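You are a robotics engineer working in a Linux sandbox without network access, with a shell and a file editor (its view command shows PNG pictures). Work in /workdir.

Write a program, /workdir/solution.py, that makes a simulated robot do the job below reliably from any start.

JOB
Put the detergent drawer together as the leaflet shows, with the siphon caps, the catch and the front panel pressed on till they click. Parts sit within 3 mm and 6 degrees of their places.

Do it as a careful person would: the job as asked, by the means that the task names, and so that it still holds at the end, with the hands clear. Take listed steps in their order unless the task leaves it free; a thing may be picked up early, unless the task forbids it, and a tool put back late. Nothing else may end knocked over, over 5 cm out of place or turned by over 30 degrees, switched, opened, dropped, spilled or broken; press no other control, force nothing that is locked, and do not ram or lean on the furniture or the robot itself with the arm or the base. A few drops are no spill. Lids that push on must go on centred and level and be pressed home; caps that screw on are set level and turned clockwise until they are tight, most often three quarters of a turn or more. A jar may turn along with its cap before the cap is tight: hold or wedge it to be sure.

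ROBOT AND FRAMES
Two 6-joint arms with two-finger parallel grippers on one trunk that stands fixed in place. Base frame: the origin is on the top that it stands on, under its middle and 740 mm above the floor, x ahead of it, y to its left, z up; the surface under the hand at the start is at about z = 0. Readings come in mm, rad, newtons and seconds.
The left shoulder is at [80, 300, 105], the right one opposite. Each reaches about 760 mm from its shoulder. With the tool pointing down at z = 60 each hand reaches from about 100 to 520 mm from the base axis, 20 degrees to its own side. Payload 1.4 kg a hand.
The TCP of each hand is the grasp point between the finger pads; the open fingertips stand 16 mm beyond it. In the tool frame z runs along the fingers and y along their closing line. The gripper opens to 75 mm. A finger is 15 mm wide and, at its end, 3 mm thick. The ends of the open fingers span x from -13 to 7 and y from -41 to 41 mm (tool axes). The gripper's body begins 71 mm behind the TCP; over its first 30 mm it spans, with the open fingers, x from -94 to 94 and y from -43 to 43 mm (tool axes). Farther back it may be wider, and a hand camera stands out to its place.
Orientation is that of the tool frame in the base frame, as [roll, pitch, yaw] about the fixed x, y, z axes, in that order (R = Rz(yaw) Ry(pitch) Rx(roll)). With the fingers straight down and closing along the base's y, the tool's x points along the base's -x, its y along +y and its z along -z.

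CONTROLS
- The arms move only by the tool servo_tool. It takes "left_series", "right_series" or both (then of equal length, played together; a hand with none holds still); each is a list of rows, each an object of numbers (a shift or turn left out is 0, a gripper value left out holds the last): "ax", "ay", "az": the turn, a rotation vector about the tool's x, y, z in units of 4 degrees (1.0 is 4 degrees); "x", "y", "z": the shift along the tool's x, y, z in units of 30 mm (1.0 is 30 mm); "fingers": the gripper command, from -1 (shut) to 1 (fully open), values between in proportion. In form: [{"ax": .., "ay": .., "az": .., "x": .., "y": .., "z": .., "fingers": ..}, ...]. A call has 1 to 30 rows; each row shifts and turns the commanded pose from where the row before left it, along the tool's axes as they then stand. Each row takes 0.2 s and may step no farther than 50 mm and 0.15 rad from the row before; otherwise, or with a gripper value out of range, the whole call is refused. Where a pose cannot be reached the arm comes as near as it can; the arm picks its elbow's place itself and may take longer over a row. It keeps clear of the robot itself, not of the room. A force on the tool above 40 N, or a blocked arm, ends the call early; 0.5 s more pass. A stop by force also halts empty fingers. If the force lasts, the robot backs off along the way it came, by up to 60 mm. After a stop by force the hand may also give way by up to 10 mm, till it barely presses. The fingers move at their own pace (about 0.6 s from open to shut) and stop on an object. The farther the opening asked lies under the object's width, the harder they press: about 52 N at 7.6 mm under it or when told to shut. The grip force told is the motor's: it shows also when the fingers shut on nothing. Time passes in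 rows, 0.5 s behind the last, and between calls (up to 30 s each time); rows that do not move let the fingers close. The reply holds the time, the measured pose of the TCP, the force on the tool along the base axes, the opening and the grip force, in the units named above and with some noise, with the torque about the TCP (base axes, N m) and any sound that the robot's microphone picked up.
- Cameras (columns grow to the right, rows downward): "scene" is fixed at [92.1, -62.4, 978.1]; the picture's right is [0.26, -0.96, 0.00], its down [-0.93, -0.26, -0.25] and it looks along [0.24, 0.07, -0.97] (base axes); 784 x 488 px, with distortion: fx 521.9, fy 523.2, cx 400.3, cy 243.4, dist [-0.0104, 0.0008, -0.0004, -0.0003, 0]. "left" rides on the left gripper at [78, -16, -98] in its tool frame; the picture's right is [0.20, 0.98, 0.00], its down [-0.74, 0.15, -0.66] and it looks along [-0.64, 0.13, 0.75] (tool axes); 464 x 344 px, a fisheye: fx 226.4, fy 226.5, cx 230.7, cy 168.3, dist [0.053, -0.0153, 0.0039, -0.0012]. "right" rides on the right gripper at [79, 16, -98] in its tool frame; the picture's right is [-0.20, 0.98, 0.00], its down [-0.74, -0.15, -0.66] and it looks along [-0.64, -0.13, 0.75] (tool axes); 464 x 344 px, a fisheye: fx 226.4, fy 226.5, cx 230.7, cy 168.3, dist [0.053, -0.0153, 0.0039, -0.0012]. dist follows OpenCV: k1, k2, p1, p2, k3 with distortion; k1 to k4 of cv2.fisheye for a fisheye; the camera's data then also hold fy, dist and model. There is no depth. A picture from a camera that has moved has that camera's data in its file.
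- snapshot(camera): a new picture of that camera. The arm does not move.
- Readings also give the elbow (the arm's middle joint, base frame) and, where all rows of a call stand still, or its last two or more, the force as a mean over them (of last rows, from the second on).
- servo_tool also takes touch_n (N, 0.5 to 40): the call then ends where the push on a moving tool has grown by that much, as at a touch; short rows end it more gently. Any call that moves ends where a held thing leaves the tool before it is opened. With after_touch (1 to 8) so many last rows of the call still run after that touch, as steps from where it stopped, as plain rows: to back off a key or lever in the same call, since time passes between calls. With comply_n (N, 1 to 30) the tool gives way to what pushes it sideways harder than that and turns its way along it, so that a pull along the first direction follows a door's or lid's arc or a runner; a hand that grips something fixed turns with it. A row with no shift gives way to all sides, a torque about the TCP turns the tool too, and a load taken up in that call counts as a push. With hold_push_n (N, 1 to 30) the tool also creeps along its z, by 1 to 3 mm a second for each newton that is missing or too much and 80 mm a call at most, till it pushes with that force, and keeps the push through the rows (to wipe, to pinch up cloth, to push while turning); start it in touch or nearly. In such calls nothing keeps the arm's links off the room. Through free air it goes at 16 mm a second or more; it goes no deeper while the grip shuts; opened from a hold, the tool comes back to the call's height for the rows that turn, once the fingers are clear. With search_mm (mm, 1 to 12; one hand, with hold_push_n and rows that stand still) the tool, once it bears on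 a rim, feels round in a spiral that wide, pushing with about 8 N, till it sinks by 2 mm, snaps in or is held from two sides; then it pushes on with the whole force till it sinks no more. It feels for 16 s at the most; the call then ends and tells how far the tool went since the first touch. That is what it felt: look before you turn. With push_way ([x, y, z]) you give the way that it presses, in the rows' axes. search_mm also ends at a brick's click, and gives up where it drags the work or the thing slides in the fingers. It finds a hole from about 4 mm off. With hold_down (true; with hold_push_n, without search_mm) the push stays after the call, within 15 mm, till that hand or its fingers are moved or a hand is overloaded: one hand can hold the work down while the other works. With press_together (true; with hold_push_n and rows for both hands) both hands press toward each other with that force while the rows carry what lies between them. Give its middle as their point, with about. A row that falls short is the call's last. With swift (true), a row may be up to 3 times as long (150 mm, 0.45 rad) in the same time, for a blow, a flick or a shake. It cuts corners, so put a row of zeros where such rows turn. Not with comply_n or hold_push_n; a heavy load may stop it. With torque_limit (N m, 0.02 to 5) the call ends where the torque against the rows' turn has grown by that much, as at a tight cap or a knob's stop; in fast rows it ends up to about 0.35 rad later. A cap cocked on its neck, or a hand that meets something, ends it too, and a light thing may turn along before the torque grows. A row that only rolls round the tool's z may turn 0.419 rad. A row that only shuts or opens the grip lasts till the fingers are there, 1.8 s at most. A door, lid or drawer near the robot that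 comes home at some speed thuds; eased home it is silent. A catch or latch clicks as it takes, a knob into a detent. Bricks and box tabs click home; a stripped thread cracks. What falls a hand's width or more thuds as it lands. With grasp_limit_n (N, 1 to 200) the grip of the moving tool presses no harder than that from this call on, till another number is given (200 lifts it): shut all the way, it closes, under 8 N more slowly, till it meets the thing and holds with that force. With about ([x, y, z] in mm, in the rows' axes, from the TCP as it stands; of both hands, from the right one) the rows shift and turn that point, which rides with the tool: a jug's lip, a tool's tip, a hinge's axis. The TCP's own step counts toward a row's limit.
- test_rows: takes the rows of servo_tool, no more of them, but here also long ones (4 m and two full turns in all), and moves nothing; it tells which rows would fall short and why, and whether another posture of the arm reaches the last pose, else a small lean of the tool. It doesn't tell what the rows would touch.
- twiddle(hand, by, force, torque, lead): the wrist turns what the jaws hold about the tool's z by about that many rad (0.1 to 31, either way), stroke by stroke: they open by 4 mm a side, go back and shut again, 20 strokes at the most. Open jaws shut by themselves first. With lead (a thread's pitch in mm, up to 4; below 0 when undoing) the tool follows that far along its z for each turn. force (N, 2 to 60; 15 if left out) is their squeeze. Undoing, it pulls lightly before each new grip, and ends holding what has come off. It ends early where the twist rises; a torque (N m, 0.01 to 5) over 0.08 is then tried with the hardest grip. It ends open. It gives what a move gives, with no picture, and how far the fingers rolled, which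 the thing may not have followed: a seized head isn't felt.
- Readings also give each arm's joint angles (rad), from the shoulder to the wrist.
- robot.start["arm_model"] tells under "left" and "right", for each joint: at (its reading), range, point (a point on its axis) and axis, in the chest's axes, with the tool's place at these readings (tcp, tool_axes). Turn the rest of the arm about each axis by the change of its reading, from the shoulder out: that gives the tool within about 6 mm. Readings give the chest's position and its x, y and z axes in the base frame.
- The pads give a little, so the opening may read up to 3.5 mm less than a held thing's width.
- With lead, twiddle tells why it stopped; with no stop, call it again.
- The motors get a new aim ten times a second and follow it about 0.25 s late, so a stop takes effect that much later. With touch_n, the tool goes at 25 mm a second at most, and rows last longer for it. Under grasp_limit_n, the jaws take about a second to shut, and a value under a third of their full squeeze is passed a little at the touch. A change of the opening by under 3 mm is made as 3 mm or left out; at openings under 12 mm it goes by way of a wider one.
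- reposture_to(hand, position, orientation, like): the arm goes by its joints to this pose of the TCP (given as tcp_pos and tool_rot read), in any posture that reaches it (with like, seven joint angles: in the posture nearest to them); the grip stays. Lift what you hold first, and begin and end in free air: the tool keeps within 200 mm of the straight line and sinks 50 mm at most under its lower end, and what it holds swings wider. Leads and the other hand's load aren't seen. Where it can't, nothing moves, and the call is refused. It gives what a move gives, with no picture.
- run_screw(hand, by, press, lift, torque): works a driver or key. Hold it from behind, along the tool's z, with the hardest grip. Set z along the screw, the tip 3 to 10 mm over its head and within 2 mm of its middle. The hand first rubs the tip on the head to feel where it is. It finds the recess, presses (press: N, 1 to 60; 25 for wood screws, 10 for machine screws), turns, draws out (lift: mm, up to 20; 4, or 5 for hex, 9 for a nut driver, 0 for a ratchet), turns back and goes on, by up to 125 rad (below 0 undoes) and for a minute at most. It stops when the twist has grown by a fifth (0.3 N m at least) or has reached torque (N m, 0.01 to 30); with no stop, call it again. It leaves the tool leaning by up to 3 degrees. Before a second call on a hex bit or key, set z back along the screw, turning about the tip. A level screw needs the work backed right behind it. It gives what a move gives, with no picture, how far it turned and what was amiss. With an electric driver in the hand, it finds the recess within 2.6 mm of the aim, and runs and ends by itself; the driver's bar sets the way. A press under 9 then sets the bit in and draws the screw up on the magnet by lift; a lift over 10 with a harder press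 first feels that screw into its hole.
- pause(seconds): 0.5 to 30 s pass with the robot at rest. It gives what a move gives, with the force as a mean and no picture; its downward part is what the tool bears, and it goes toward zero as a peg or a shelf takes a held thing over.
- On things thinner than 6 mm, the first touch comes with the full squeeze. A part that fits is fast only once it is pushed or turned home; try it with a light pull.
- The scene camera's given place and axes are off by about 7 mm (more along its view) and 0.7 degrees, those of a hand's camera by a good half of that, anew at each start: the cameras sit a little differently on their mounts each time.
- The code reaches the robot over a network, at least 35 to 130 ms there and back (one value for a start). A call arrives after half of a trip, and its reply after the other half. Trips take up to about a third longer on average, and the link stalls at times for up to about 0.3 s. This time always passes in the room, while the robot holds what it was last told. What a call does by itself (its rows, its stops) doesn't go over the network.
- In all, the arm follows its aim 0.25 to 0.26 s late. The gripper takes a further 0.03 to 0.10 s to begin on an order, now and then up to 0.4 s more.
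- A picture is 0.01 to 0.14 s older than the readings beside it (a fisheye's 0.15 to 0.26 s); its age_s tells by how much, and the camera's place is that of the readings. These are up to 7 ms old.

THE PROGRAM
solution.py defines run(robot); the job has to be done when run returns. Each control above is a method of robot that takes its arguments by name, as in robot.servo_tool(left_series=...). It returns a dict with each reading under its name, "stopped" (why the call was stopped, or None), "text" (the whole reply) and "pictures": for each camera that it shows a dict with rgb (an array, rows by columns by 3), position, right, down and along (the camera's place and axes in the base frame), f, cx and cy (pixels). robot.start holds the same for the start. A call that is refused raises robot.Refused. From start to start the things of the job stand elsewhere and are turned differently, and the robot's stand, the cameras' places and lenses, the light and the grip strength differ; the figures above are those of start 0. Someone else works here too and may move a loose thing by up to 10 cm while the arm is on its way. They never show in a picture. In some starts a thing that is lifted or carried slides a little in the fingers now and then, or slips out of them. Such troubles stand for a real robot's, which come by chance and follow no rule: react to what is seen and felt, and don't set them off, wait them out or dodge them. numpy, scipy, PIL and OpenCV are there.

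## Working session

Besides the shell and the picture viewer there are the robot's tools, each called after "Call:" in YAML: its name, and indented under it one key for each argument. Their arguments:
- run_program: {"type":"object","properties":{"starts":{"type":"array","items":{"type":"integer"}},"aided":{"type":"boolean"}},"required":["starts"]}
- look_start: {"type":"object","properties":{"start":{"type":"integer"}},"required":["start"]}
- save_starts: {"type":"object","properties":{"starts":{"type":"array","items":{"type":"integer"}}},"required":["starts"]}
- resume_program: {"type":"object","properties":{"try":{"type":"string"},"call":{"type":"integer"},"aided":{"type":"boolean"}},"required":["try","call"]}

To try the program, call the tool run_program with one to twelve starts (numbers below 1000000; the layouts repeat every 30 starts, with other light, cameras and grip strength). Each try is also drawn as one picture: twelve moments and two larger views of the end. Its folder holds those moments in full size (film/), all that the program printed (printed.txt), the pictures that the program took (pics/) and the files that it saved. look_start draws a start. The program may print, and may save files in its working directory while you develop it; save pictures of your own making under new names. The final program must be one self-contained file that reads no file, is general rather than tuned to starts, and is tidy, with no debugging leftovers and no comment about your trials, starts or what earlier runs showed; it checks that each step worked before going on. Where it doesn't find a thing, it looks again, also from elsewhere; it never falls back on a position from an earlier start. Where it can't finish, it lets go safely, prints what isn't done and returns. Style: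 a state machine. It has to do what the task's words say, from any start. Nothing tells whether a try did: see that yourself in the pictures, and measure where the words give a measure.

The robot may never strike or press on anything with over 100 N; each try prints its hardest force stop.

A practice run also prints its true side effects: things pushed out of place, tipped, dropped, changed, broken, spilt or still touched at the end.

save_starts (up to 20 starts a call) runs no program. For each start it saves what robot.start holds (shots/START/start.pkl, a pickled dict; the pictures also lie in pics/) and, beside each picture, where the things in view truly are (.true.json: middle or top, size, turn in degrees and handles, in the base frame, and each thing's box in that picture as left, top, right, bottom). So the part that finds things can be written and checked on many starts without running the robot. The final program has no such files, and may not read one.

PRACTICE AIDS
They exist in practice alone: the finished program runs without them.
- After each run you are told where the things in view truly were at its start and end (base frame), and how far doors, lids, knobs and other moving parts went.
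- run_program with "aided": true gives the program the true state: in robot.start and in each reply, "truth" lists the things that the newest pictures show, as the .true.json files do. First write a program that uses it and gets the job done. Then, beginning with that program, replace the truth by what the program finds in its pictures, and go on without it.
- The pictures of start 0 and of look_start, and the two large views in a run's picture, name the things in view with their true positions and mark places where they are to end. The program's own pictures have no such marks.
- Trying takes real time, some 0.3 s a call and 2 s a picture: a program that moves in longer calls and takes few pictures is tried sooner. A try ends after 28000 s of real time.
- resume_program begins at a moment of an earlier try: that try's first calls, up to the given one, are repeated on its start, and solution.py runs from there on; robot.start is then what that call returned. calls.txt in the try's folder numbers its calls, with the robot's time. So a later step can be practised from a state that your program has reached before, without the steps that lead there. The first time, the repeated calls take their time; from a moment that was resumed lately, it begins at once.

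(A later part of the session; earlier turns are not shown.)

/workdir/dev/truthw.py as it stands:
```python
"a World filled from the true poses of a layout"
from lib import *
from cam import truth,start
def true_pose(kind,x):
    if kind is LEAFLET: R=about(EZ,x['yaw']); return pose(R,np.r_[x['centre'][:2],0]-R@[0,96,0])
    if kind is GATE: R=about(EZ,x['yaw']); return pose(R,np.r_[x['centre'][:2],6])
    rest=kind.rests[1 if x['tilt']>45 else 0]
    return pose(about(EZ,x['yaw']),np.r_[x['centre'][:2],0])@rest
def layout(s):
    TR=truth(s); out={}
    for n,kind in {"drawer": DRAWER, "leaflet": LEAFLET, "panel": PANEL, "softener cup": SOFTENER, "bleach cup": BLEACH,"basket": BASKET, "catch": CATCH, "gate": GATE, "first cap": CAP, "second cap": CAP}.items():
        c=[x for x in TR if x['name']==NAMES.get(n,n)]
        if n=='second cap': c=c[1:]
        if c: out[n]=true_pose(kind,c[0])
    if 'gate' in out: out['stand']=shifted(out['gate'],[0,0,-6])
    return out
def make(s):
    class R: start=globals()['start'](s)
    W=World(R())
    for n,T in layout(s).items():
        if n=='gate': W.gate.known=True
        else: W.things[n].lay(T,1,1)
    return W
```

```bash
cd /workdir; cat src/e_motion.py; cat src/g_plan.py
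```

```text
# ---------------------------------------------------------------- moving an arm

SAG = np.array([-1.5, -2.5, 10, -2.5, -1.5, -1.5]) / 1000  # rad by which the joints rest off their aim
PLAY = np.array([7.5, 25.5, 19.5, 12.5, 12.5, 12.5]) / 1000  # rad that friction keeps them short of it
RUN_UP = np.array([14, 16, 16, 14, 10, 12]) / 1000  # rad that take up the gears' slack
STIFFNESS = np.array([80, 80, 80, 10, 10, 10]) * 1000.0  # N mm per rad


class Halted(Exception):
    """An arm's move ended early, or has no way."""

    def __init__(self, arm, reason):
        super().__init__("%s arm: %s" % (arm.hand, reason))
        self.arm = arm


def row_between(a, b):
    step = offset(inv(a) @ b) / np.r_[[30] * 3, [4 * DEG] * 3]
    return dict(zip(("x", "y", "z", "ax", "ay", "az"), step.tolist()))


def grip_row(width):
    return {"fingers": float(np.clip(width / 37.6 - 1, -1, 1))}


class Drive:
    """Moves an arm along joint paths, leading each joint by the play that its friction gives it."""

    def __init__(self, robot, hand):
        self.robot, self.hand, self.other = robot, hand, None
        self.clicked = False
        self.read(robot.start)
        self.aim, self.aim_known = self.q.copy(), True
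        self.lead, self.way, self.gain = -SAG, np.zeros(6), 1

    def read(self, reply):
        R = Rotation.from_euler("xyz", reply[self.hand + "_tool_rot"]).as_matrix()
        self.q = inverse(self.hand, pose(R, reply[self.hand + "_tcp_pos"]))
        self.posture = reply[self.hand + "_joint angles"]
        self.width, self.squeeze = reply[self.hand + "_gripper_width"], reply[self.hand + "_finger_force"]

    def take(self, reply):
        """Takes in the reply to a move of this arm. A stop sets the aims of both arms to where they are."""
        self.clicked |= bool(re.search("^heard:.*(snap|click)", reply["text"], re.MULTILINE))
        for arm in (self, self.other):
            arm.read(reply)
            if reply["stopped"]:
                arm.aim, arm.aim_known, arm.way = arm.q, True, np.zeros(6)

    def send(self, rows):
        for i in range(0, len(rows), 30):
            reply = self.robot.servo_tool(**{self.hand + "_series": rows[i:i + 30]})
            self.take(reply)
            if reply["stopped"]:
                raise Halted(self, reply["stopped"])
            if re.search("out of reach|would meet", reply["text"]):
                self.aim, self.aim_known, self.way = self.q - SAG, False, np.zeros(6)
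                raise Halted(self, "it fell short")

    def play(self, aims, width=None, still=1):
        """Takes the aim through these joint angles, each in a row of its own or in several."""
        rows, aims = [], np.clip(aims, LOWEST + 0.01, HIGHEST - 0.01)
        for before, aim in zip([self.aim, *aims], aims):
            count, excess = int(np.abs(aim - before).max() / 0.13), 1.01
            while excess > 1:
                count = max(count + 1, int(count * excess))
                poses = forward(self.hand, np.linspace(before, aim, count + 1))
                steps = np.array([offset(inv(a) @ b) for a, b in zip(poses, poses[1:])])
                excess = max(np.linalg.norm(steps[:, :3], axis=1).max() / 45, np.linalg.norm(steps[:, 3:], axis=1).max() / 0.145)
            rows += [row_between(a, b) for a, b in zip(poses, poses[1:])]
        if width is not None:
            rows[0].update(grip_row(width))
        self.aim = aims[-1]
        self.send(rows + [{}] * still)

    def reset_aim(self):
        """In free air, makes the aim a known one again."""
        T = forward(self.hand, self.q - SAG)
        try:
            reply = self.robot.reposture_to(hand=self.hand, position=T[:3, 3].tolist(), like=self.posture,
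                                            orientation=Rotation.from_matrix(T[:3, :3]).as_euler("xyz").tolist())
        except self.robot.Refused:
            return
        self.aim, self.aim_known, self.lead = inverse(self.hand, T), True, -SAG
        self.take(reply)

    def follow(self, path, width=None, still=3):
        """Goes briskly through joint angles, taking up most of the play where a joint turns back."""
        aims, before = [], self.q
        for q in path:
            if np.abs(q - before).max() < 1e-9 and aims:
                continue
            way = np.where(np.abs(q - before) > 0.001, np.sign(q - before), self.way)
            if not aims and np.abs(q - before).max() < 0.05:
                aims.append(before + self.lead + way * PLAY * 0.8)
            self.lead = (self.lead + SAG) * np.exp(-np.linalg.norm(q - before) / 0.6) - SAG
            aims.append(q + self.lead + way * PLAY * 0.8)
            self.way, before = way, q
        self.gain = 0.8
        self.play(aims, width, still)

    def approach(self, q, run_up):
        """Eases up to these angles over a run-up for each joint, and learns by how much the aim has to lead."""
        way = np.sign(run_up)
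        self.play([q - run_up + self.lead - way * PLAY] * 2
                  + [q - share * run_up + self.lead + way * PLAY for share in (1, 0.6, 0.3, 0.1, 0)])
        excess = self.lead + SAG + self.gain * (q - self.q)
        self.lead = np.clip(excess, -0.04, 0.04) - SAG
        self.aim_known &= np.abs(excess).max() < 0.04
        self.way, self.gain = way, max(self.gain / (1 + self.gain), 0.35)

    def glide(self, path):
        """Goes on slowly through joint angles, each joint one way, turning back only those that have far to go."""
        way = np.where(np.abs(path[-1] - self.q) > 0.005, np.sign(path[-1] - self.q), self.way)
        turning = [self.q + self.lead + way * PLAY * 0.8] * bool((way != self.way).any())
        self.way = way
        self.play(turning + list(path + self.lead + way * PLAY))

    def creep(self, q):
        """Goes a little farther toward these angles, with the joints that need not turn back."""
        self.play([self.aim + np.where((q - self.q) * self.way > 0, q - self.q, 0)])

    def relax(self):
        """Stops pushing on anything."""
        self.way = np.zeros(6)
        self.play([(self.aim + self.q - SAG) / 2, self.q - SAG])

    def bending(self, point, force):
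        """How far the aim has to lie ahead for this force, in the tool's axes, at this point of the tool."""
        return jacobian(self.hand, self.q).T @ np.r_[force, np.cross(point, force)] / STIFFNESS

    def fingers(self, width):
        self.send([grip_row(width), {}])


# ---------------------------------------------------------------- planning

TALLEST = 72.0
SWEEP, SWEEP_STROKE = 30.0, 60.0
FIXTURES = Shape([drum(0, 58, 40, 58), drum(0, 32, 900, 32)]
                 + [s for y in (-300, 300) for s in (box(10, 110, y - 50, y + 50, 0, 140), box(20, 100, y - 105, y + 105, 0, 12))], 500)
AROUND_LEAFLET = Shape([Solid([(x, y, z) for x in (-222, 222) for y, z in ((-8, 0), (136, 272), (150, 272), (200, 0))])], 500)
ANY_LEAFLET = Shape([Solid([(x, y, z) for y in (-560, 520) for x, z in ((440, 0), (580, 270), (820, 270), (820, 0))])], 500)


class Room:
    """Height map of all that stands on the table, and the place that the other arm takes."""

    CORNER, SIZE = np.array([-260, -920]), np.array([1200, 1840])

    def __init__(self, world, without=None):
        self.world, self.maps = world, {}
        self.heights = np.zeros(self.SIZE, np.uint16)
        shapes = [(FIXTURES, np.eye(4))] + [(ANY_LEAFLET, np.eye(4))] * (not world.things["leaflet"].known)
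        shapes += [(AROUND_LEAFLET if t.kind is LEAFLET else t.kind.shape, t.world()) for t in world.known(without) if not t.held()]
        for shape, T in shapes:
            for solid in shape.solids:
                self.add(solid, T)

    def add(self, solid, T):
        corners = apply(T, solid.corners)[:, :2] - self.CORNER
        low, high = (np.clip(c, 0, self.SIZE).astype(int) for c in (corners.min(0) - 1, corners.max(0) + 2))
        x, y = (np.arange(low[k], high[k], dtype=np.float32) + self.CORNER[k] + 0.5 for k in range(2))
        top, bottom = np.full((len(x), len(y)), 999, np.float32), np.full((len(x), len(y)), -99, np.float32)
        for a, b, c, d in (solid.planes @ inv(T)).astype(np.float32):
            level = (0.3 - d - a * x[:, None] - b * y) / (c if abs(c) > 1e-4 else 1e-4)
            top, bottom = (np.minimum(top, level), bottom) if c > -1e-4 else (top, np.maximum(bottom, level))
        patch = self.heights[low[0]:high[0], low[1]:high[1]]
        patch[:] = np.maximum(patch, np.where(top > bottom, top, 0).clip(0, 999))

    def gap(self, points, radius, floor=0):
        """For each set of points, its least height above all that is within the radius."""
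        cell = 1 if radius < 8 else 4
        if radius not in self.maps:
            heights = self.heights if cell == 1 else cv2.dilate(self.heights, np.ones((4, 4), np.uint8), anchor=(0, 0))[::4, ::4]
            size = 2 * (radius // cell) + 1
            self.maps[radius] = cv2.dilate(heights, cv2.getStructuringElement(cv2.MORPH_ELLIPSE, (size, size)))
        index = np.clip((points[..., :2] - self.CORNER) // cell, 0, self.SIZE // cell - 1).astype(int)
        return (points[..., 2] - np.maximum(self.maps[radius][index[..., 0], index[..., 1]], floor)).min(-1)

    def near_gap(self, arm, q, width, load=None):
        """Above zero where postures leave the few mm that slow and watched moves need."""
        T = arm.tool_at(q)
        gaps = [self.gap(apply_each(T, tip_points(width)), 2) - 1.8, self.gap(apply_each(T, body_points(arm.hand, width)), 8) - 6,
                self.gap(arm_balls(arm.hand, q + arm.error())[..., 3:, :], 48) - BALL - 4]
        return np.min(gaps + ([] if load is None else [self.gap(apply_each(T, load), 2) - 1]), axis=0)

    def far_gap(self, arm, q, width, load=None):
        """Above zero where postures leave room for brisk moves, even if loose things have been shifted."""
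        points = np.vstack([tip_points(width)[::4], body_points(arm.hand, width)] + ([] if load is None else [load]))
        return np.minimum(self.gap(apply_each(arm.tool_at(q), points), 20, TALLEST) - 14,
                          self.gap(arm_balls(arm.hand, q + arm.error())[..., 3:, :], 60, TALLEST) - BALL - 14)

    def robot_gaps(self, arm, q, margin):
        """Above zero where postures keep the hand off its own arm, the wrist in front, and the arm off the other one."""
        hand, balls = self.cloud(arm, q)
        gaps = [np.linalg.norm(hand[:, ::3, None] - balls[:, None, :9], axis=-1).min((1, 2)) - BALL - 12, own_gap(arm.hand, q) + 2,
                ((chain(arm.hand, q)[1][3] - foot(arm.hand)) * rolls(2, -SIDE[arm.hand] * q[:, 0])[..., 0]).sum(1) - 50]
        for points, radius in zip(self.cloud(arm.other, arm.other.q[None]), (5, BALL)):
            tree = cKDTree(points[0])
            gaps.append(np.minimum(tree.query(hand[:, ::3])[0].min(1), tree.query(balls)[0].min(1) - BALL) - radius - margin)
        return np.transpose(gaps)

    def cloud(self, arm, q):
        points = [tip_points(OPEN)[::12], body_points(arm.hand, OPEN)] + [p for p in [self.world.load(arm)] if p is not None]
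        return apply_each(arm.tool_at(q), np.vstack(points)), arm_balls(arm.hand, q + arm.error())


@functools.lru_cache(None)
def grasps(kind):
    """The ways to grip a kind of thing: tool poses in its frame, widths, and what speaks against each."""
    pad = np.array([(x, 0, z) for x, z in grid(np.arange(-19.5, 6, 1.5), np.arange(-7.25, 16, 1.5)) if x > -19 + 0.85 * z])
    found = []
    for axis, width, points, handicap in kind.pinches:
        closing = np.eye(3)[axis]
        hand = np.vstack([tip_points(round(width + 2)), body_points("left", round(width + 2)), body_points("right", 0)[-30:]])
        for point, side, angle in grid(points, (1, -1) if len(kind.turns) == 1 else (1,), np.arange(0, 360, 7.5 if kind is GATE else 15)):
            along = about(closing, angle) @ (-EZ if axis < 2 else EX)
            R = np.array([np.cross(side * closing, along), side * closing, along]).T
            G = pose(R, point - R @ PAD)
            touched = [pad[kind.shape.distance(apply(G, pad + s * (width / 2 - 1.2) * EY)) < 0] for s in (-1, 1)]
            area = min(len(t) for t in touched) * 1.5 ** 2
            gap = min(kind.shape.distance(apply(G, hand)).min(), gripper(round(width + 2)).distance(apply(inv(G), kind.shape.point)).min())
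            if area > 25 and gap > 0.3:
                aside = np.linalg.norm((apply(G, np.vstack(touched).mean(0)) - kind.shape.middle)[:2] * (1 - closing[:2]))
                found.append((G, round(width), handicap + 80 / min(area, 250) + 0.05 * min(aside, 40)))
    return tuple(np.array(column) for column in zip(*found))


def catches(kind, grasp, opening, up, margin):
    """Whether the open hand would catch on a thing on its way straight up from a grasp, or down to it."""
    return gripper(int(opening)).hides(-1e4 * up @ grasp[:3, :3], apply(inv(grasp), kind.shape.point[::2]), margin).any()


class Station:
    """A place where an arm takes or leaves a thing, coming straight down by the stroke."""

    def __init__(self, arm, grasp, width, cost, place, stroke):
        self.arm, self.grasp, self.width, self.place, self.stroke, self.cost = arm, grasp, width, place, stroke, cost


def station_costs(room, arm, tools, widths, strokes):
    """What speaks against each tool pose as the lower end of a stroke; endless if it can't be done."""
    cost = np.full(len(tools), np.inf)
    i = np.flatnonzero(tools[:, 2, 2] < -0.15)
    low = arm.joints_for(tools[i])
    high = arm.joints_for(tools[i] + np.multiply.outer(strokes[i], pose(None, EZ) - np.eye(4)))
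    slack = np.minimum(leeway(low), leeway(high))
    reached = (slack > 0.04) & (np.abs(high - low).max(1) < 1)
    i, low, high, slack = i[reached], low[reached], high[reached], slack[reached]
    for width in np.unique(widths[i]):
        k = np.flatnonzero(widths[i] == width)
        k = k[room.near_gap(arm, low[k], width + 8) > 0]
        own = np.minimum(own_gap(arm.hand, low[k]), own_gap(arm.hand, high[k]))
        k, own = k[own > 0], own[own > 0]
        T = tools[i[k]]
        tips = [room.gap(apply_each(T, tip_points(w)), r) for w, r in ((width + 8, 2), (min(width + 14, OPEN), 4))]
        body = room.gap(apply_each(T, body_points(arm.hand, width + 8)), 16)
        view = T[:, 2, :3] @ arm.camera.pose[:3, 2]
        cost[i[k]] = (2 * (1 + T[:, 2, 2]) + (1 + view) + 25 * np.maximum(0.25 - slack[k], 0) ** 2 * 2 + 2 * np.maximum(0.9 - low[k, 2], 0)
                      + 0.3 * np.clip(4.5 - tips[0], 0, 3) + 0.1 * np.clip(3 - tips[1], 0, 5) + 0.08 * np.clip(16 - body, 0, 10)
                      + 0.06 * np.maximum(20 - own, 0) + 3 * np.maximum(low[k, 2] - 2.4, 0)
                      + sum(weight * np.exp(-((low[k] - q) ** 2).sum(1) / 0.3 ** 2) for q, weight in arm.shunned))
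    return cost


def over_turns(room, arm, kind, places, poses, widths, stroke=None):
    """For places and grasps: the least cost among the thing's turns, the pose that has it, and the strokes."""
    turned = np.asarray(places)[:, None] @ np.array(kind.turns)
    tools = turned[:, None] @ poses[None, :, None]
    top = apply_each(turned[:, 0], kind.shape.hull.corners)[..., 2].max(-1)[:, None, None]
    lowest = apply_each(tools, FINGER_END[:2])[..., 2].min(-1)
    lowest = np.minimum(lowest - top, room.gap(apply_each(tools, tip_points(30)[::16]), 12))
    strokes = np.maximum(9 - lowest, 20) if stroke is None else np.full(tools.shape[:3], stroke)
    costs = station_costs(room, arm, tools.reshape(-1, 4, 4), np.broadcast_to(widths[:, None], strokes.shape).ravel(), strokes.ravel())
    costs, ups = costs.reshape(strokes.shape), turned[..., 2, :3].round(2)
    for up in np.unique(ups.reshape(-1, 3), axis=0):
        facing = (ups == up).all(-1)
        for k in np.flatnonzero((np.isfinite(costs) & facing[:, None]).any((0, 2))):
            if catches(kind, poses[k], widths[k] + 8, up, 1.5):
                costs[:, k][facing] += np.inf if catches(kind, poses[k], widths[k] + 8, up, 0.2) else 0.5
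    best = costs.argmin(2)
    return costs.min(2), turned[np.arange(len(turned))[:, None], best], np.take_along_axis(strokes, best[..., None], 2)[..., 0]


def off_the_table(kind, rest):
    """Zero for the grasps that can be had when a thing rests on the table like this, else endless."""
    poses, widths, _ = grasps(kind)
    turned = rest @ np.array(kind.turns)
    tools = turned[None] @ poses[:, None]
    lowest = np.minimum(apply_each(tools, tip_points(8))[..., 2].min(-1) - 2, apply_each(tools, body_points("left", 8))[..., 2].min(-1) - 6)
    above = (lowest > 0) & (tools[..., 2, 2] < -0.3)
    free = [any(not catches(kind, G, width + 8, T[2, :3], 0.2) for T in turned[i]) for G, width, i in zip(poses, widths, above)]
    return np.where(free, 0, np.inf)


def best_of_each_way(costs, poses):
    """The cheapest grasp of each direction."""
    order = np.argsort(costs)[:np.isfinite(costs).sum()]
    return order[np.unique(poses[order, :3, :3].round(2).reshape(-1, 9) + 0.0, axis=0, return_index=True)[1]]


def free_places(room, thing, rest, home, rng):
    """Some poses in which a thing can be set down well apart from all others, with the detours to them."""
    kind = thing.kind
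    period = 360 // len(kind.turns) if rest[2, 2] > 0.9 else 360
    turned = np.array([pose(about(EZ, yaw)) @ rest for yaw in range(0, period, 15)])
    places = np.vstack([pose(None, (x, y, 0)) @ turned for x, y in grid(range(180, 461, 40), range(-520, 521, 40))])
    places = places[room.gap(apply_each(places, kind.surface), 32) > -0.5]
    detours = sum(np.linalg.norm(places[:, :2, 3] - end[:2], axis=1) for end in (thing.middle(), home[:3, 3]))
    near = np.argsort(detours + 800 * rng.random(len(places)))[:40 if period == 15 else 200]
    return places[near], detours[near]


def plan_move(world, thing, home, stroke, rng):
    """A station to take a thing at, one to leave it at, and whether that is its home or a place for a new grip."""
    kind, room = thing.kind, Room(world, thing)
    poses, widths, flaws = grasps(kind)
    takes = [over_turns(room, arm, kind, [thing.world()], poses, widths, stroke if thing.parent else None) for arm in world.arms]
    fits = [over_turns(room, arm, kind, [home], poses, widths, stroke) for arm in world.arms]
    take, fit = (np.array([result[0][0] for result in results]) for results in (takes, fits))
    fit += 3 * (poses[:, 2, 2] > -np.cos(35 * DEG))
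    onward, stop = 1.5 * (fit + flaws), np.full(take.shape, -1)
    if (take + onward).min() > 7 and not (kind is GATE and thing.parent):
        up, rest = thing.world()[2, 2], nearest_rest(kind, thing.world(), kind.rests)
        rests = kind.rests[:1] if up > 0.9 else kind.rests if up < -0.9 or kind is SOFTENER else [kind.rests[0], rest]
        places, detours = (np.concatenate(c) for c in zip(*[free_places(room, thing, rest, home, rng) for rest in rests]))
        bare = [off_the_table(kind, rest) for rest in rests]
        roles = [*take] + [role + b for role in (*take, *fit, *bare) for b in bare]
        chosen = np.unique(np.concatenate([best_of_each_way(role + flaws, poses) for role in roles]))
        leaves = [over_turns(room, arm, kind, places, poses[chosen], widths[chosen]) for arm in world.arms]
        between = np.array([result[0] for result in leaves])
        for _ in range(3):
            from_place = (between + onward[:, None, chosen]).min((0, 2)) + 2 + detours / 1000
            via = between + flaws[chosen] + from_place[:, None]
            stop[:, chosen] = np.where(via.min(1) < onward[:, chosen], via.argmin(1), stop[:, chosen])
            onward[:, chosen] = np.minimum(via.min(1), onward[:, chosen])
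    a, k = np.unravel_index((take + onward).argmin(), take.shape)
    if not np.isfinite(take[a, k] + onward[a, k]):
        return None
    last = stop[a, k] < 0
    ends = [(takes[a], (0, k)), (fits[a], (0, k)) if last else (leaves[a], (stop[a, k], np.searchsorted(chosen, k)))]
    return [Station(world.arms[a], poses[k], widths[k], *(column[i] for column in result)) for result, i in ends] + [last]


def plan_set_down(world, arm, thing, grasp, width, rng):
    """A station at which an arm can stand or lay on the table what it holds with this grasp, or None."""
    kind, room = thing.kind, Room(world)
    rests = [kind.rests[0], nearest_rest(kind, thing.world(), kind.rests)]
    places, detours = (np.concatenate(c) for c in zip(*[free_places(room, thing, rest, thing.world(), rng) for rest in rests]))
    costs, turned, strokes = (column[:, 0] for column in over_turns(room, arm, kind, places, grasp[None], np.array([width])))
    i = (costs + detours / 500).argmin()
    return Station(arm, grasp, width, costs[i], turned[i], strokes[i]) if np.isfinite(costs[i]) else None


def pointing_down():
    """Tool poses in which the lowest point of the shut fingers lies at the origin."""
    turns = [about(EZ, yaw) @ about(EY, 180 + tilt) for yaw, tilt in grid(range(0, 360, 15), range(-40, 41, 10))]
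    return np.array([pose(R, R @ (5 * np.sign(R[2, 0].round(2)) * EX - FINGER_END[:2].mean(0))) for R in turns])


def shut_costs(room, tools, stroke):
    """For each arm, what speaks against bringing its shut fingers down to each tool pose."""
    return np.array([station_costs(room, arm, tools, np.full(len(tools), -4), np.full(len(tools), stroke)) for arm in room.world.arms])


def plan_push(world, thing):
    """The arm that can best push on a thing's top with shut fingers, its tool's pose on the thing, and its point of touch."""
    top = np.r_[thing.kind.shape.middle[:2], thing.kind.shape.high[2]]
    poses = shifted(pointing_down(), top)
    costs = shut_costs(Room(world, thing), thing.world() @ poses, 20) + 6 * (1 + poses[:, 2, 2])
    a, k = np.unravel_index(costs.argmin(), costs.shape)
    return (world.arms[a], poses[k], apply(inv(poses[k]), top)) if np.isfinite(costs[a, k]) else None


def plan_sweep(world, thing, rng):
    """The arm that can best rake a thing into the open with shut fingers, its tool's first pose beside it, and its way."""
    count, crowded, cleared = 12000, Room(world), Room(world, thing)
    points, ways = apply(thing.world(), thing.kind.surface), rolls(2, rng.uniform(0, 2 * np.pi, count))[..., 0]
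    touches = (rng.choice(points, count) + thing.middle()) / 2
    touches[:, 2] = points[:, 2].min() + min(np.ptp(points[:, 2]) / 2, 9)
    paths = np.linspace(touches - rng.uniform(12, 60, (count, 1)) * ways, touches + SWEEP * ways, 6, axis=1)
    moved = points + SWEEP * ways[:, None]
    i = np.flatnonzero((crowded.gap(paths[:, :1], 7) > 0) & (cleared.gap(paths, 7) > 0) & (cleared.gap(moved, 0) > -3))[:1000].repeat(6)
    crowding = sum((cleared.gap(moved[i, :, None] * [1, 1, 0], radius) < -FLOOR).mean(1) for radius in (7, 16, 24, 40))
    tools = rng.choice(pointing_down(), (len(i), 1)).repeat(6, 1)
    tools[..., :3, 3] += paths[i]
    costs = shut_costs(crowded, tools[:, 0], SWEEP_STROKE) + sum(shut_costs(cleared, tools[:, k], 20) for k in range(1, 6)) / 5
    costs += 8 * crowding + np.abs(moved[i, :, 0].mean(1) - 320) / 20
    if not np.isfinite(costs).any():
        return None
    a, k = np.unravel_index(costs.argmin(), costs.shape)
    return world.arms[a], inv(thing.world()) @ tools[k, 0], paths[i[k], -1] - paths[i[k], 0]


def raised(q, angle):
    return q - angle * np.eye(6)[1]


def ladder(room, arm, T, width):
    """Postures that lead up from a tool pose, straight as far as the arm can, until there is room for brisk moves."""
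    steps, straight = [arm.joints_for(T)], True
    for height in (4, *range(12, 150, 12)):
        q = arm.joints_for(shifted(T, height * EZ))
        straight = straight and leeway(q) > 0.04
        steps.append(q if straight else raised(steps[-1], 0.03))
        if room.far_gap(arm, steps[-1], width, room.world.load(arm)) > 0:
            break
    return steps


def route(room, arm, goal, width, rng):
    """Joint angles that lead from the arm's posture to the goal, or None."""
    load, start = room.world.load(arm), arm.q
    ends = arm.tool_at(np.array([start, goal]))[:, :3, 3]
    allowed = min(room.near_gap(arm, np.array([start, goal]), width, load).min() - 1, 0)
    cramped = np.minimum(room.robot_gaps(arm, start[None], 40) - 4, 0)

    def free(a, b):
        q = np.linspace(a, b, int(np.abs(b - a) @ [25, 25, 20, 14, 10, 7]) + 3)[1:]
        close = np.linalg.norm(arm.tool_at(q)[:, None, :2, 3] - ends[:, :2], axis=2).min(1) < 35
        gaps = np.where(close, room.near_gap(arm, q, width, load) - allowed, room.far_gap(arm, q, width, load))
        return (gaps > 0).all() and (room.robot_gaps(arm, q, 40 * (not close.all())) > cramped).all()

    lifts = [[raised(end, a) for a in (0, 0.1, 0.2, 0.35, 0.55) if leeway(raised(end, a)) > 0.02] for end in (start, goal)]
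    ups, downs = ([q for q in lifted if free(end, q)] or [end] for lifted, end in zip(lifts, (start, goal)))
    for a, b in sorted(grid(ups, downs), key=lambda pair: -pair[0][1] - pair[1][1]):
        if free(a, b):
            return [a, b, goal]
    a, b = ups[-1], downs[-1]
    for i in range(60):
        share = rng.uniform(0.2, 1, 6) * [0, 1, 1, 1, 1, 0.5]
        first, second = (np.clip(q + share * (PARKED - q) + rng.normal(size=6) * i / 200, LOWEST + 0.1, HIGHEST - 0.1) for q in (a, b))
        if free(a, first) and free(first, second) and free(second, b):
            return [a, first, second, b, goal]
    return None


def viewpoints(room, arm, points, distances, rng, judge):
    """Postures from which an arm's camera sees these points, the best first; judge rates the ways of looking."""
    count, target = 5000, points.mean(0)
    rays = unit(rng.normal(size=(count, 3)))
    rays[:, 2] = -np.abs(rays[:, 2])
    distance = rng.uniform(*distances, count)
    across = unit(np.cross(rays, rng.normal(size=(count, 3))))
    aside = Rotation.from_euler("xy", np.c_[rng.uniform(-26, -16, count), rng.uniform(-22, 22, count)], degrees=True)
    cameras = np.tile(np.eye(4), (count, 1, 1))
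    cameras[:, :3, :3] = np.stack([across, np.cross(rays, across), rays], -1) @ aside.as_matrix()
    cameras[:, :3, 3] = target - rays * distance[:, None]
    q = arm.joints_for(cameras @ inv(arm.camera.pose))
    costs = judge(rays) + distance / 200 + 0.1 * np.abs(q - arm.q).max(1)
    i = np.flatnonzero(leeway(q) > 0.15)
    i = i[room.far_gap(arm, q[i], OPEN) > 0]
    i = i[np.argsort(costs[i])]
    i = i[(room.robot_gaps(arm, q[i], 60) > 0).all(1)][:30]
    screens = arm.other.screens(3) + [(t.kind.shape, t.world(), -0.3) for t in room.world.known()]
    for k in i:
        hidden = np.any([shape.hides(apply(inv(T), cameras[k, :3, 3]), apply(inv(T), points), margin)
                         for shape, T, margin in screens], axis=0)
        costs[k] += 5 * hidden.mean()
    return [(costs[k], q[k]) for k in i[np.argsort(costs[i])][:4]]
```

```bash
cd /workdir/dev; ls; cat surv.py; echo ------; cat facing.py; echo ------; cat white.py; echo -----; cat rw.py; echo -----; cat rl.py; echo ----; cat build.sh
```

```text
a1.py
a2.py
a3.py
a4.py
a5.py
a6.py
a7.py
bias.py
bias2.py
bias3.py
bias4.py
build.sh
c1.py
cam.py
cands.py
catchcrop.py
crop.py
depths.py
drops.py
dry.py
e1.py
edges.py
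f1.py
f2.py
facing.py
fake.py
fing.py
fz.py
fz2.py
fz3.py
grips.py
guard.py
heldviews.py
hem.py
hookgrips.py
jl.py
kin.py
ld.py
leaf.py
lib.py
m1.py
mksurv.py
models.py
mont.py
ov.py
p1.py
p2.py
p3.py
p4.py
p5.py
pn1.py
q1.py
q2.py
q3.py
q4.py
q5.py
rb1.py
rb2.py
replay.py
rests.py
rl.py
rw.py
s1.py
seq.py
settle.py
sheet.py
smoke.py
src_v1
src_v2
src_v3
src_v4
src_v5
surp.py
surv.py
surveys
t.sh
t1.py
t2.pkl
t2.py
t3.py
t4.py
t5.py
t6.py
t7.pkl
t7.py
t8.py
tr.sh
trace.py
trk.py
truthw.py
v1.py
vis.py
white.py
x1.py
x2.py
x3.py
x4.py
x5.py
xlib.py
xlib2.py
y1.py
y2.py
y3.py
y4.py
y5.py
"replays the survey of logged runs with the current source"
from lib import *
from rl import load
for p in sorted(glob.glob('surveys/%s.pkl'%(sys.argv[1] if len(sys.argv)>1 else '*'))):
    C,B=load(p)
    class R:
        start=C[0][2]; n=0
        def __getattr__(s,name):
            def call(**k):
                s.n+=1; assert C[s.n][0]==name; return C[s.n][2]
            return call
    J=Job(R()); W=J.world; t0=time.time(); hist={n:'' for n in W.things}; look=W.look
    def look1(*a):
        look(*a)
        for n,t in W.things.items(): hist[n]+='*' if W.seen(t) else '-' if t.known else '.'
    W.look=look1; J.survey()
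    TR=[x for n in B for x in C[n][2].get('truth',[])]; bias=W.drawer.middle()-next(x['centre'] for x in TR if x['name']=='detergent drawer'); out=[]
    for n,t in W.things.items():
        c=[x for x in TR if x['name']==NAMES.get(n,n)]
        d=min([np.linalg.norm((t.middle()-bias-x['centre'])[:2]) for x in c] or [0])
        if not t.known or d>12 and t.kind is not LEAFLET or not getattr(t,'confirmed',True): out.append('%s:%s %s'%(n,'%.0f'%d if t.known else '?',hist[n]))
    print(p[-7:-4],'%.0fs'%(time.time()-t0),'drawer',hist['drawer'],'panel',hist['panel'],'gate',hist['gate'],'|',*out,flush=True)
------
from rw import *
from truthw import true_pose
FL=pose(None,(0,-9.8,0))@pose(about(EZ,180))@pose(None,(0,9.8,0))
for r in sys.argv[1:]:
    C,B=load(r); W=None; out=[]
    for n in sorted(B):
        d=B[n][2]['things']['panel']
        if d[0]['fitted']: break
        x=[x for x in C[n][2].get('truth',[]) if x['name']=='drawer front panel']
        if d[1] or not d[0]['known'] or not x or x[0]['tilt']>10: continue
        W,arm,only=restore(C,B,n,W); t=W.things['panel']; W.look(arm,[t])
        if not W.seen(t) or t.world()[2,2]<.9: continue
        T,sl=t.within(W.camera); wrong=abs((np.degrees(np.arctan2(t.world()[1,0],t.world()[0,0]))-x[0]['yaw']+180)%360-180)>90
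        cov=sl@W.belief.cov@sl.T+spread([15,2,.3],[.2,.2,1]); ss=[W.sight(t,T@S,cov) for S in (np.eye(4),FL)][::-1 if wrong else 1]
        eye=inv(ss[0].pose)[:3,3]-[0,-9.8,72]
        ev=[(s.match[s.outline.telling]-.4)@s.outline.weight[s.outline.telling] if s.length else 0 for s in ss]
        out.append('%d%s%s eye y%+.0f x%.0f z%.0f  true %.2f/%.0f  false %.2f/%.0f  ev %+.1f'%(n,'h' if arm else 's','F'*int(wrong),eye[1],abs(eye[0]),eye[2],ss[0].score,ss[0].length,ss[1].score,ss[1].length,ev[0]-ev[1]))
    print(r); print('\n'.join(out),flush=True); del C,B
------
from rw import *
from truthw import true_pose
for p in sorted(glob.glob('surveys/*.pkl')):
    C,B=load(p); W=None; W,arm,only=restore(C,B,12); setview(W,C,12,arm)
    TR={x['name']:x for n in B for x in C[n][2].get('truth',[])}
    bias=W.drawer.middle()-TR['detergent drawer']['centre']; out=[]
    for n in sorted(B):
        W,arm,only=restore(C,B,n,W); setview(W,C,n,arm); v=W.view; W.look(arm,[])
        if not W.seen(W.drawer): continue
        x=TR['drawer front panel']; T=W.drawer.world()@inv(true_pose(DRAWER,TR['detergent drawer']))@true_pose(PANEL,x)
        Tc=inv(W.camera.world())@T
        if apply(Tc,PANEL.shape.middle)[2]<50: continue
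        mask,corner=silhouette(v,PANEL,Tc); mask=cv2.erode(mask,np.ones((3,3),np.uint8))
        free=W.uncovered(W.things['panel']); m=(mask>0)&(window(free,corner,mask.shape)>0)
        if m.sum()<0.6*mask.sum(): continue
        cream=blur((v.chroma.sum(-1)*0.7/(v.light+12)).astype(np.float32),1)/0.08; ll=np.log((v.light+10)/v.level).astype(np.float32)
        base=np.percentile((cream+ll)[v.usable>0],35); ring=(cv2.dilate(mask,np.ones((11,11),np.uint8))-cv2.dilate(mask,np.ones((7,7),np.uint8))>0)&(window(free,corner,mask.shape)>0)
        c,l=window(cream,corner,mask.shape),window(ll,corner,mask.shape)
        out.append('%d%s c%.2f/%.2f l%.2f,%.2f/%.2f b%.2f k%.2f'%(n,'h' if arm else 's',np.median(c[m]),np.median(c[ring]),*np.percentile(l[m],[15,50]),np.median(l[ring]),base,contrast(v,PANEL,Tc,v.share(None),free,3)[0]))
    print(p[-7:-4],x['tilt'],' | '.join(out),flush=True)
-----
"a World restored from a run's belief dump before picture n"
from lib import *
from rl import load
def restore(C,B,n,W=None):
    class R:
        start=C[0][2]
        def snapshot(s,camera): return C[s.n][2]
    if W is None: W=World(R())
    W.robot.n=n; _,k,d=B[n]; c=d['cov']; W.belief.cov=c.copy() if len(c)==STATES else np.insert(np.insert(c,[48]*6,0,0),[48]*6,0,1); W.overhead.pose=d['overhead']; W.looks=d['looks']
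    for a,(q,e,w,t,c) in zip(W.arms,d['arms']): a.q,a.errors,a.width,a.tool.pose,a.camera.pose=q,e.copy(),w,t,c
    par={**W.things,**{a.hand:a.tool for a in W.arms}}
    for name,(v,p) in d['things'].items(): vars(W.things[name]).update({k:x for k,x in v.items() if k!='rows'}); W.things[name].parent=par.get(p)
    if 'guise' in d: W.guise.pose,W.guise.parent=d['guise'][0],par.get(d['guise'][1])
    else:
        for t in W.things.values():
            if t.held(): W.guise.put(t,np.eye(4),misjudgement(t.kind.shape,t.within(t.parent.parent.camera)[0]))
    arm=next((a for a in W.arms if a.hand==k['arm']),None); only=k['only'] and [W.things[x] for x in k['only']]
    return W,arm,only
def setview(W,C,n,arm):
    W.view=View(list(C[n][2]['pictures'].values())[0]); W.camera=arm.camera if arm else W.overhead
-----
"reading a run's log"
import pickle,glob
def load(run):
    f=open(glob.glob('/workdir/runs/'+run+'*/log.pkl')[0] if '/' not in run else run,'rb'); out=[]
    while True:
        try: out.append(pickle.load(f))
        except Exception: break
    calls=[c for c in out if c[0]!='belief']; beliefs={c[1]['n']:c for c in out if c[0]=='belief'}
    return calls,beliefs
----
#!/bin/bash
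# build.sh [extra python lines]: development build
cd /workdir; cat src/*.py > solution.py; echo -e "\n$1\n" >> solution.py; cat dev/trace.py dev/guard.py >> solution.py; python3 -m py_compile solution.py
```

```bash
cd /workdir/dev; cat trace.py; echo ------; cat drops.py; echo -----; cat smoke.py; echo ----; cat fake.py
```

```text
# ---- development only: tracing
import pickle as _pk, time as _tm, os as _os
_os.makedirs('ov', exist_ok=True)
_LOG = open('log.pkl', 'wb'); _FULL = open('trace.txt', 'w'); _N = [0, 0.0, _tm.process_time()]
np.set_printoptions(linewidth=200, suppress=True, precision=2)
def say(*a, loud=False):
    line = '[%d %.0fs] ' % (_N[0], _N[1]) + ' '.join(str(x) for x in a); _FULL.write(line + '\n'); _FULL.flush()
    if loud: print(line)
def six(v): return np.r_[v[:3], v[3:] / DEG].round(2)
class _Logged:
    def __init__(s, robot): s._r = robot; s.start, s.Refused = robot.start, robot.Refused; _pk.dump(('start', {}, robot.start), _LOG)
    def __getattr__(s, name):
        def call(**k):
            r = getattr(s._r, name)(**k); _N[0] += 1; _N[1] = r.get('time_s', _N[1]); _pk.dump((name, k, r), _LOG); _LOG.flush()
            if name == 'snapshot': _truth[:] = r.get('truth', [])
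            else:
                extra = [l for l in r['text'].splitlines() if not l.startswith(('time_s', 'left', 'right', 'chest'))]
                h = k.get('hand') or ('left' if 'left_series' in k else 'right')
                say('   ', name[:5], h[0], len(k.get(h + '_series', [])), 'rows', r[h + '_tcp_pos'], 'F', r[h + '_contact_force'], 'w', r[h + '_gripper_width'], r[h + '_finger_force'], r['stopped'] or '', *extra)
            return r
        return call
def _overlay(W, z=2):
    v = W.view; im = cv2.resize(v.rgb[:, :, ::-1], None, fx=z, fy=z, interpolation=cv2.INTER_CUBIC); back = inv(W.camera.world())
    for t in W.known():
        if W.seen(t) or t in _tried:
            try: o = Outline(v, t.kind.shape, t.kind.colour, back @ t.world(), t.world()[2, :3], [(a, back @ b, c) for a, b, c in W.screens(t, t.world())])
            except Exception: continue
            for u in o.uv: cv2.circle(im, tuple(int(a) for a in ((u + .5) * z - .5) * 16), 10, (0, 255, 0) if W.seen(t) else (0, 0, 255), -1, cv2.LINE_AA, 4)
    im = im[::-1, ::-1].copy() if v.fisheye else im
    cv2.putText(im, '%d' % _N[0], (5, 25), 0, 0.9, (0, 255, 255), 2); return im
_tried, _notes, _truth, _DONE = [], [], [], []
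def _wrap(cls, name, after):
    inner = getattr(cls, name)
    def outer(self, *a, **k):
        r = inner(self, *a, **k); after(self, r, *a, **k); return r
    outer.__name__ = name; setattr(cls, name, outer)
_NAMES = {'drawer':'detergent drawer','leaflet':'detergent drawer leaflet','panel':'drawer front panel','basket':'tablet basket','catch':'release catch','gate':'liquid gate','first cap':'siphon cap','second cap':'siphon cap'}
def _versus(t):
    c = [x for x in _truth if x['name'] == _NAMES.get(t.name, t.name)]
    if not c or t.kind is LEAFLET: return ''
    m = t.middle(); x = min(c, key=lambda x: np.linalg.norm(m - x['centre'])); T = t.world()
    return '%s(%.0f %.0f %.0f t%.0f/%.0f y%.0f/%.0f)' % (t.name.split()[0], *(m - x['centre']), np.arccos(np.clip(T[2, 2], -1, 1)) / DEG, x['tilt'], np.arctan2(T[1, 0], T[0, 0]) / DEG, x['yaw'])
def _dump(W):
    names = {id(t): n for n, t in W.things.items()}; names.update({id(a.tool): a.hand for a in W.arms})
    return dict(guise=(W.guise.pose, names.get(id(W.guise.parent))), cov=W.belief.cov.copy(), overhead=W.overhead.pose, arms=[(a.q, a.errors.copy(), a.width, a.tool.pose, a.camera.pose) for a in W.arms],
                things={n: ({k: v for k, v in vars(t).items() if k not in ('belief', 'parent', 'kind')}, names.get(id(t.parent))) for n, t in W.things.items()}, looks=W.looks)
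_look0 = World.look
def _look1(W, arm=None, only=None):
    _pk.dump(('belief', dict(arm=arm and arm.hand, only=only and [t.name for t in only], n=_N[0] + 1), _dump(W)), _LOG); return _look0(W, arm, only)
World.look = _look1
def _looked(W, r, arm=None, only=None):
    say('  look', arm.hand if arm else 'scene', ' '.join(_notes), ' '.join('%s:MISS(%.2f)' % (t.name, t.score) for t in set(_tried) if not W.seen(t)), '| unknown:', *[t.name for t in W.things.values() if not t.known])
    if _truth: say('    vs truth', *[_versus(t) for t in W.things.values() if W.seen(t) or t in _tried])
    if OVERLAYS and hasattr(W, "view") and W.looks: cv2.imwrite('ov/%04d.jpg' % _N[0], _overlay(W))
    del _tried[:], _notes[:]
OVERLAYS = globals().get('OVERLAYS', False)
_wrap(World, 'look', _looked)
_wrap(World, 'follow', lambda W, r, t: r or _tried.append(t))
_wrap(World, 'fuse', lambda W, r, s, f, c, sh, su: _notes.append('%s:%.2f/%.0f%%/x%.0f%s' % (getattr(f.parent if f is W.guise else f, 'name', 'fingers').split()[0], s.score, 100 * s.seen, W.surprise, '' if r else '!REJ')))
def _off(J, r, goal):
    T = J.arm.tool.world(); pt = apply(J.part.pose, [0, 0, 0]) if J.part.held() else PAD
    sl = J.part.within(J.host)[1] if J.part.held() else J.arm.tool.within(J.part)[1]
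    say('  off %.2f' % r, (apply(T, pt) - apply(goal, pt)).round(2), (turn_of(T[:3, :3] @ goal[:3, :3].T) / DEG).round(2), 'sd', six(np.sqrt(np.diag(sl @ J.world.belief.cov @ sl.T))), 'lead', (J.arm.lead * 1000).round(), 'inhand', six(offset(J.part.pose @ J.grasp)) if J.part.held() else '')
_wrap(Job, 'beside', _off)
def _seat(J): return ('vs seat', six(offset(inv(J.place()) @ J.part.world()))) if J.part.held() else ()
_wrap(Job, 'sink', lambda J, r, g, h, p: say('  sink to %.1f got %.1f' % (h, r)))
_wrap(Job, 'glide', lambda J, r, a, b, p: say('  glide short by', (apply(b, PAD) - apply(J.arm.tool.world(), PAD)).round(1), *_seat(J)))
_rib0 = ribbing
def ribbing(view, T):
    r = _rib0(view, T); say('  ribbing %.2f' % r); return r
_wrap(Job, 'travel', lambda J, r, arm, *a: r or say('  NO ROUTE', arm.hand, loud=True))
_KINDS = {n: v for n, v in list(globals().items()) if isinstance(v, Kind)}
class _Saver(_pk.Pickler):
    def persistent_id(s, o):
        if isinstance(o, _Logged): return 'robot'
        if isinstance(o, View) or getattr(o, '__name__', '') == '<lambda>': return 'none'
        if isinstance(o, Kind): return next(n for n, v in _KINDS.items() if v is o)
        if isinstance(o, Step): return 'step:' + o.part
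        if isinstance(o, type) and globals().get(o.__name__) is o: return o.__name__
class _Loader(_pk.Unpickler):
    def persistent_load(s, n): return s.robot if n == 'robot' else None if n == 'none' else next(x for x in _ALL if x.part == n[5:]) if n.startswith('step:') else globals()[n]
def load_job(path, robot):
    l = _Loader(open(path, 'rb')); l.robot = robot; return l.load()
_ALL = globals().get('_ALL', STEPS)
_os.makedirs('jobs', exist_ok=True)
def _state(name):
    inner = getattr(Job, name)
    def outer(J):
        _Saver(open('jobs/%d_%s.pkl' % (_N[0], name), 'wb')).dump(J)
        say(name, J.part.name if J.part else '', 'cpu %.0f' % (_tm.process_time() - _N[2]), loud=name in ('recover', 'inspect', 'give_up', 'finish', 'lose', 'put_away', 'lower_here', 'push', 'abandon', 'sweep') or name == 'search' and J.part)
        try: r = inner(J)
        except Exception as e:
            if not isinstance(e, Halted): import traceback; say('BUG', traceback.format_exc(), loud=True)
            raise
        if name == 'plan' and r.__name__ == 'reach':
            tl = lambda st: '%+d' % round(np.degrees(np.arccos(-(st.place @ st.grasp)[2, 2])) * np.sign((st.place @ st.grasp)[2, 0] + 1e-9))
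            say('plan', J.part.name, J.arm.hand, 'w', J.take.width, 'pad', apply(J.take.grasp, PAD).round(), tl(J.take), tl(J.leave), J.part.middle().round(), 'final' if J.final else J.leave.place[:3, 3].round())
        if name == 'watch' and not J.helper: say('  nohelper')
        if name == 'accept': _DONE.append('%s:%d/%d' % (J.part.name.split()[0], J.plans, J.taps))
        if name == 'check': say('checked', J.part.name, 'taps', J.taps, six(offset(inv(J.seat) @ J.part.pose)), 'sd', six(np.sqrt(np.diag(J.world.belief.cov)[J.part.rows])), 'click' * J.arm.clicked, r.__name__, loud=r.__name__ in ('plan', 'lose'))
        return r
    outer.__name__ = name; setattr(Job, name, outer)
for _n, _f in list(vars(Job).items()):
    if callable(_f) and _f.__code__.co_argcount == 1 and _n not in ('run', 'holds', 'place', 'tool_at_place', 'tool_at_part', 'can_leave', 'misfit', 'drop_into_seat') and _f.__name__ == _n and _f.__code__.co_name != 'outer' and _f.__code__.co_firstlineno >= Job.survey.__code__.co_firstlineno * (Job.survey.__code__.co_name != 'outer'): _state(_n)
_plain_run = run
_JOB = []
_wrap(Job, '__init__', lambda J, r, robot: _JOB.append(J))
def run(robot):
    try: _run(robot)
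    finally: say('plans/taps', *_DONE, loud=True)
    _JOB[0].world.look()
def _run(robot):
    if 'RESUME' not in globals(): return _plain_run(_Logged(robot))
    folder, n, state = RESUME; _N[0] = n
    J = load_job('/workdir/runs/%s/jobs/%d_%s.pkl' % (folder, n, state), _Logged(robot))
    _JOB.append(J); J.survey = globals().get('resumed', lambda J: lambda: getattr(J, state))(J); J.run()
------
# ---- development only: deliberate drops, to practise the recovery
_DROPS = {}
_init0 = Job.__init__
def _init1(J, robot):
    _init0(J, robot)
    r = np.random.default_rng(int(robot.start['pictures']['scene']['rgb'].sum()))
    for n, p in DROP_CHANCE.items():
        if r.random() < p: _DROPS[n] = ('lift' if r.random() < 0.7 else 'carry', r.uniform(0.3, 1))
    print('drops', _DROPS)
Job.__init__ = _init1
def _let_go(J, arm):
    how = _DROPS.pop(J.part.name); say('DROP', J.part.name, how[0], J.part.middle().round(), loud=True)
    arm.send([grip_row(min(J.width + 16, 75)), {}, {}, {}]); arm.fingers(max(J.width - 8, 0))
    raise Halted(arm, 'dropped on purpose')
_follow0 = Drive.follow
def _follow1(arm, path, width=None, still=3):
    J = _JOB[0] if _JOB else None
    if J and J.part and J.part.parent is arm.tool and J.part.name in _DROPS:
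        how, share = _DROPS[J.part.name]
        far = np.linalg.norm((arm.tool_at(np.array(path[-1]))[:3, 3] - arm.tool.world()[:3, 3])[:2]) > 60
        if how == 'lift':
            _follow0(arm, path[:max(2, int(len(path) * share + 0.5))], width, 1); _let_go(J, arm)
        elif far:
            P = np.array([arm.q] + list(path)); d = np.r_[0, np.cumsum(np.linalg.norm(np.diff(P, axis=0), axis=1) + 1e-9)]
            s = d[-1] * (share - 0.15); k = np.searchsorted(d, s)
            _follow0(arm, list(P[1:k]) + [P[k - 1] + (P[k] - P[k - 1]) * (s - d[k - 1]) / (d[k] - d[k - 1])], width, 1); _let_go(J, arm)
    return _follow0(arm, path, width, still)
Drive.follow = _follow1
-----
"runs the built solution.py (with tracing) on the kinematic stand-in"
import os,sys,shutil
shutil.rmtree('/tmp/smoke',ignore_errors=True); os.makedirs('/tmp/smoke'); sys.path[:0]=['/workdir','/workdir/dev']
import fake, numpy as np
os.chdir('/tmp/smoke')
import solution as S
n=int(sys.argv[1]); f=fake.Fake(n)
def look(W,arm=None,only=None):
    W.looks+=1; W.camera=arm.camera if arm else W.overhead
    for t in W.known():
        if isinstance(t.parent,S.Thing): W.belief.cov[t.rows,t.rows]*=0.1
    for t in W.known(): t.look=W.looks
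S.World.look=look; S.ribbing=fake.ribbing
class P:
    def __get__(s,o,t): return sys._getframe(1) and next((fr.f_code.co_name.replace('push','press') for fr in frames() if fr.f_code.co_name in(('press','push')[len(sys.argv)>2],'grip')),'')
def frames():
    fr=sys._getframe()
    while fr: yield fr; fr=fr.f_back
fake.Fake.state=P()
init=S.Job.__init__
def new(J,robot):
    init(J,robot); f.job=J; W=J.world
    for name,T in fake.layout(n).items():
        if name=='gate': W.gate.known=True
        else: W.things[name].lay(T,1,1)
S.Job.__init__=new
S.OVERLAYS=False
S.run(f)
----
"kinematic stand-in with perfect sight, to test the logic on whole layouts"
from truthw import *
import re
class Fake:
    class Refused(Exception): pass
    def __init__(s,n):
        s.start=start(n); s.r=dict(s.start); s.rows=s.calls=s.pics=0
        s.T={h:pose(Rotation.from_euler('xyz',s.r[h+'_tool_rot']).as_matrix(),s.r[h+'_tcp_pos']) for h in HANDS}; s.q={h:inverse(h,s.T[h]) for h in HANDS}
    def put(s,h):
        T=forward(h,s.q[h]); s.r[h+'_tcp_pos']=T[:3,3].tolist(); s.r[h+'_tool_rot']=Rotation.from_matrix(T[:3,:3]).as_euler('xyz').tolist()
    def servo_tool(s,**k):
        s.r=dict(s.r,stopped=None,text='heard: snap' if s.state=='press' else ''); s.calls+=1
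        for h in HANDS:
            for r in k.get(h+'_series',[]):
                v=np.array([r.get(a,0) for a in('x','y','z','ax','ay','az')])*np.r_[[30]*3,[4*DEG]*3]; assert np.linalg.norm(v[:3])<50 and np.linalg.norm(v[3:])<.15
                s.T[h]=s.T[h]@nudge(v); s.rows+=1; a=inverse(h,s.T[h]); assert leeway(a)>-.01,a
                s.q[h]=np.clip(s.q[h],a+SAG-PLAY,a+SAG+PLAY)
                if 'fingers' in r:
                    w=(r['fingers']+1)*37.6; J=s.job
                    s.r[h+'_gripper_width']=max(w,J.take.width-1) if s.state=='grip' and J.arm.hand==h else w
            s.put(h)
        return s.r
def look(W,arm=None,only=None):
    W.looks+=1; W.robot.pics+=1; W.camera=arm.camera if arm else W.overhead
    for t in W.known():
        if isinstance(t.parent,Thing): W.belief.cov[t.rows,t.rows]*=0.1
    for t in W.known(): t.look=W.looks
World.look=look
import builtins
def ribbing(view,T):
    ribbing.n=getattr(ribbing,'n',-1)+1; return 2.0*(ribbing.n%4==0)
Job.find_ribs.__globals__['ribbing']=ribbing
def simulate(n,verbose=False):
    f=Fake(n); J=Job(f); f.job=J; W=J.world; L=layout(n)
    if 'leaflet' not in L: L['leaflet']=pose(about(EZ,-90),[560,-300,0])
    for name,T in L.items():
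        if name=='gate': W.gate.known=True
        else: W.things[name].lay(T,1,1)
    state=J.survey; out=[]; t=time.time()
    for i in range(400):
        if not state: break
        f.state=state.__name__
        if verbose: print(f.state,J.part and J.part.name,f.rows)
        if f.state in('inspect','search','recover','give_up','put_away','start_over','lose','lower_here','push') and J.part: out.append(f.state+':'+J.part.name)
        try: state=state()
        except Halted as e: out.append('HALT %s %s %s'%(f.state,J.part and J.part.name,e)); break
        if f.state=='reach' and state.__name__=='plan': out.append('noway:'+J.part.name)
        if f.state in('grip','straddle') and state.__name__ in('plan','back_off'): out.append('nogrip:'+J.part.name)
        if f.state=='watch' and not J.helper: out.append('nohelper:'+J.part.name)
    print(n,'rows',f.rows,'calls',f.calls,'pics',f.pics,'sim %.0f'%(f.rows*.2+f.calls*.6),'cpu %.0f'%(time.time()-t),*out,flush=True)
if __name__=='__main__':
    for n in eval(sys.argv[1]): simulate(n,len(sys.argv)>2)
```

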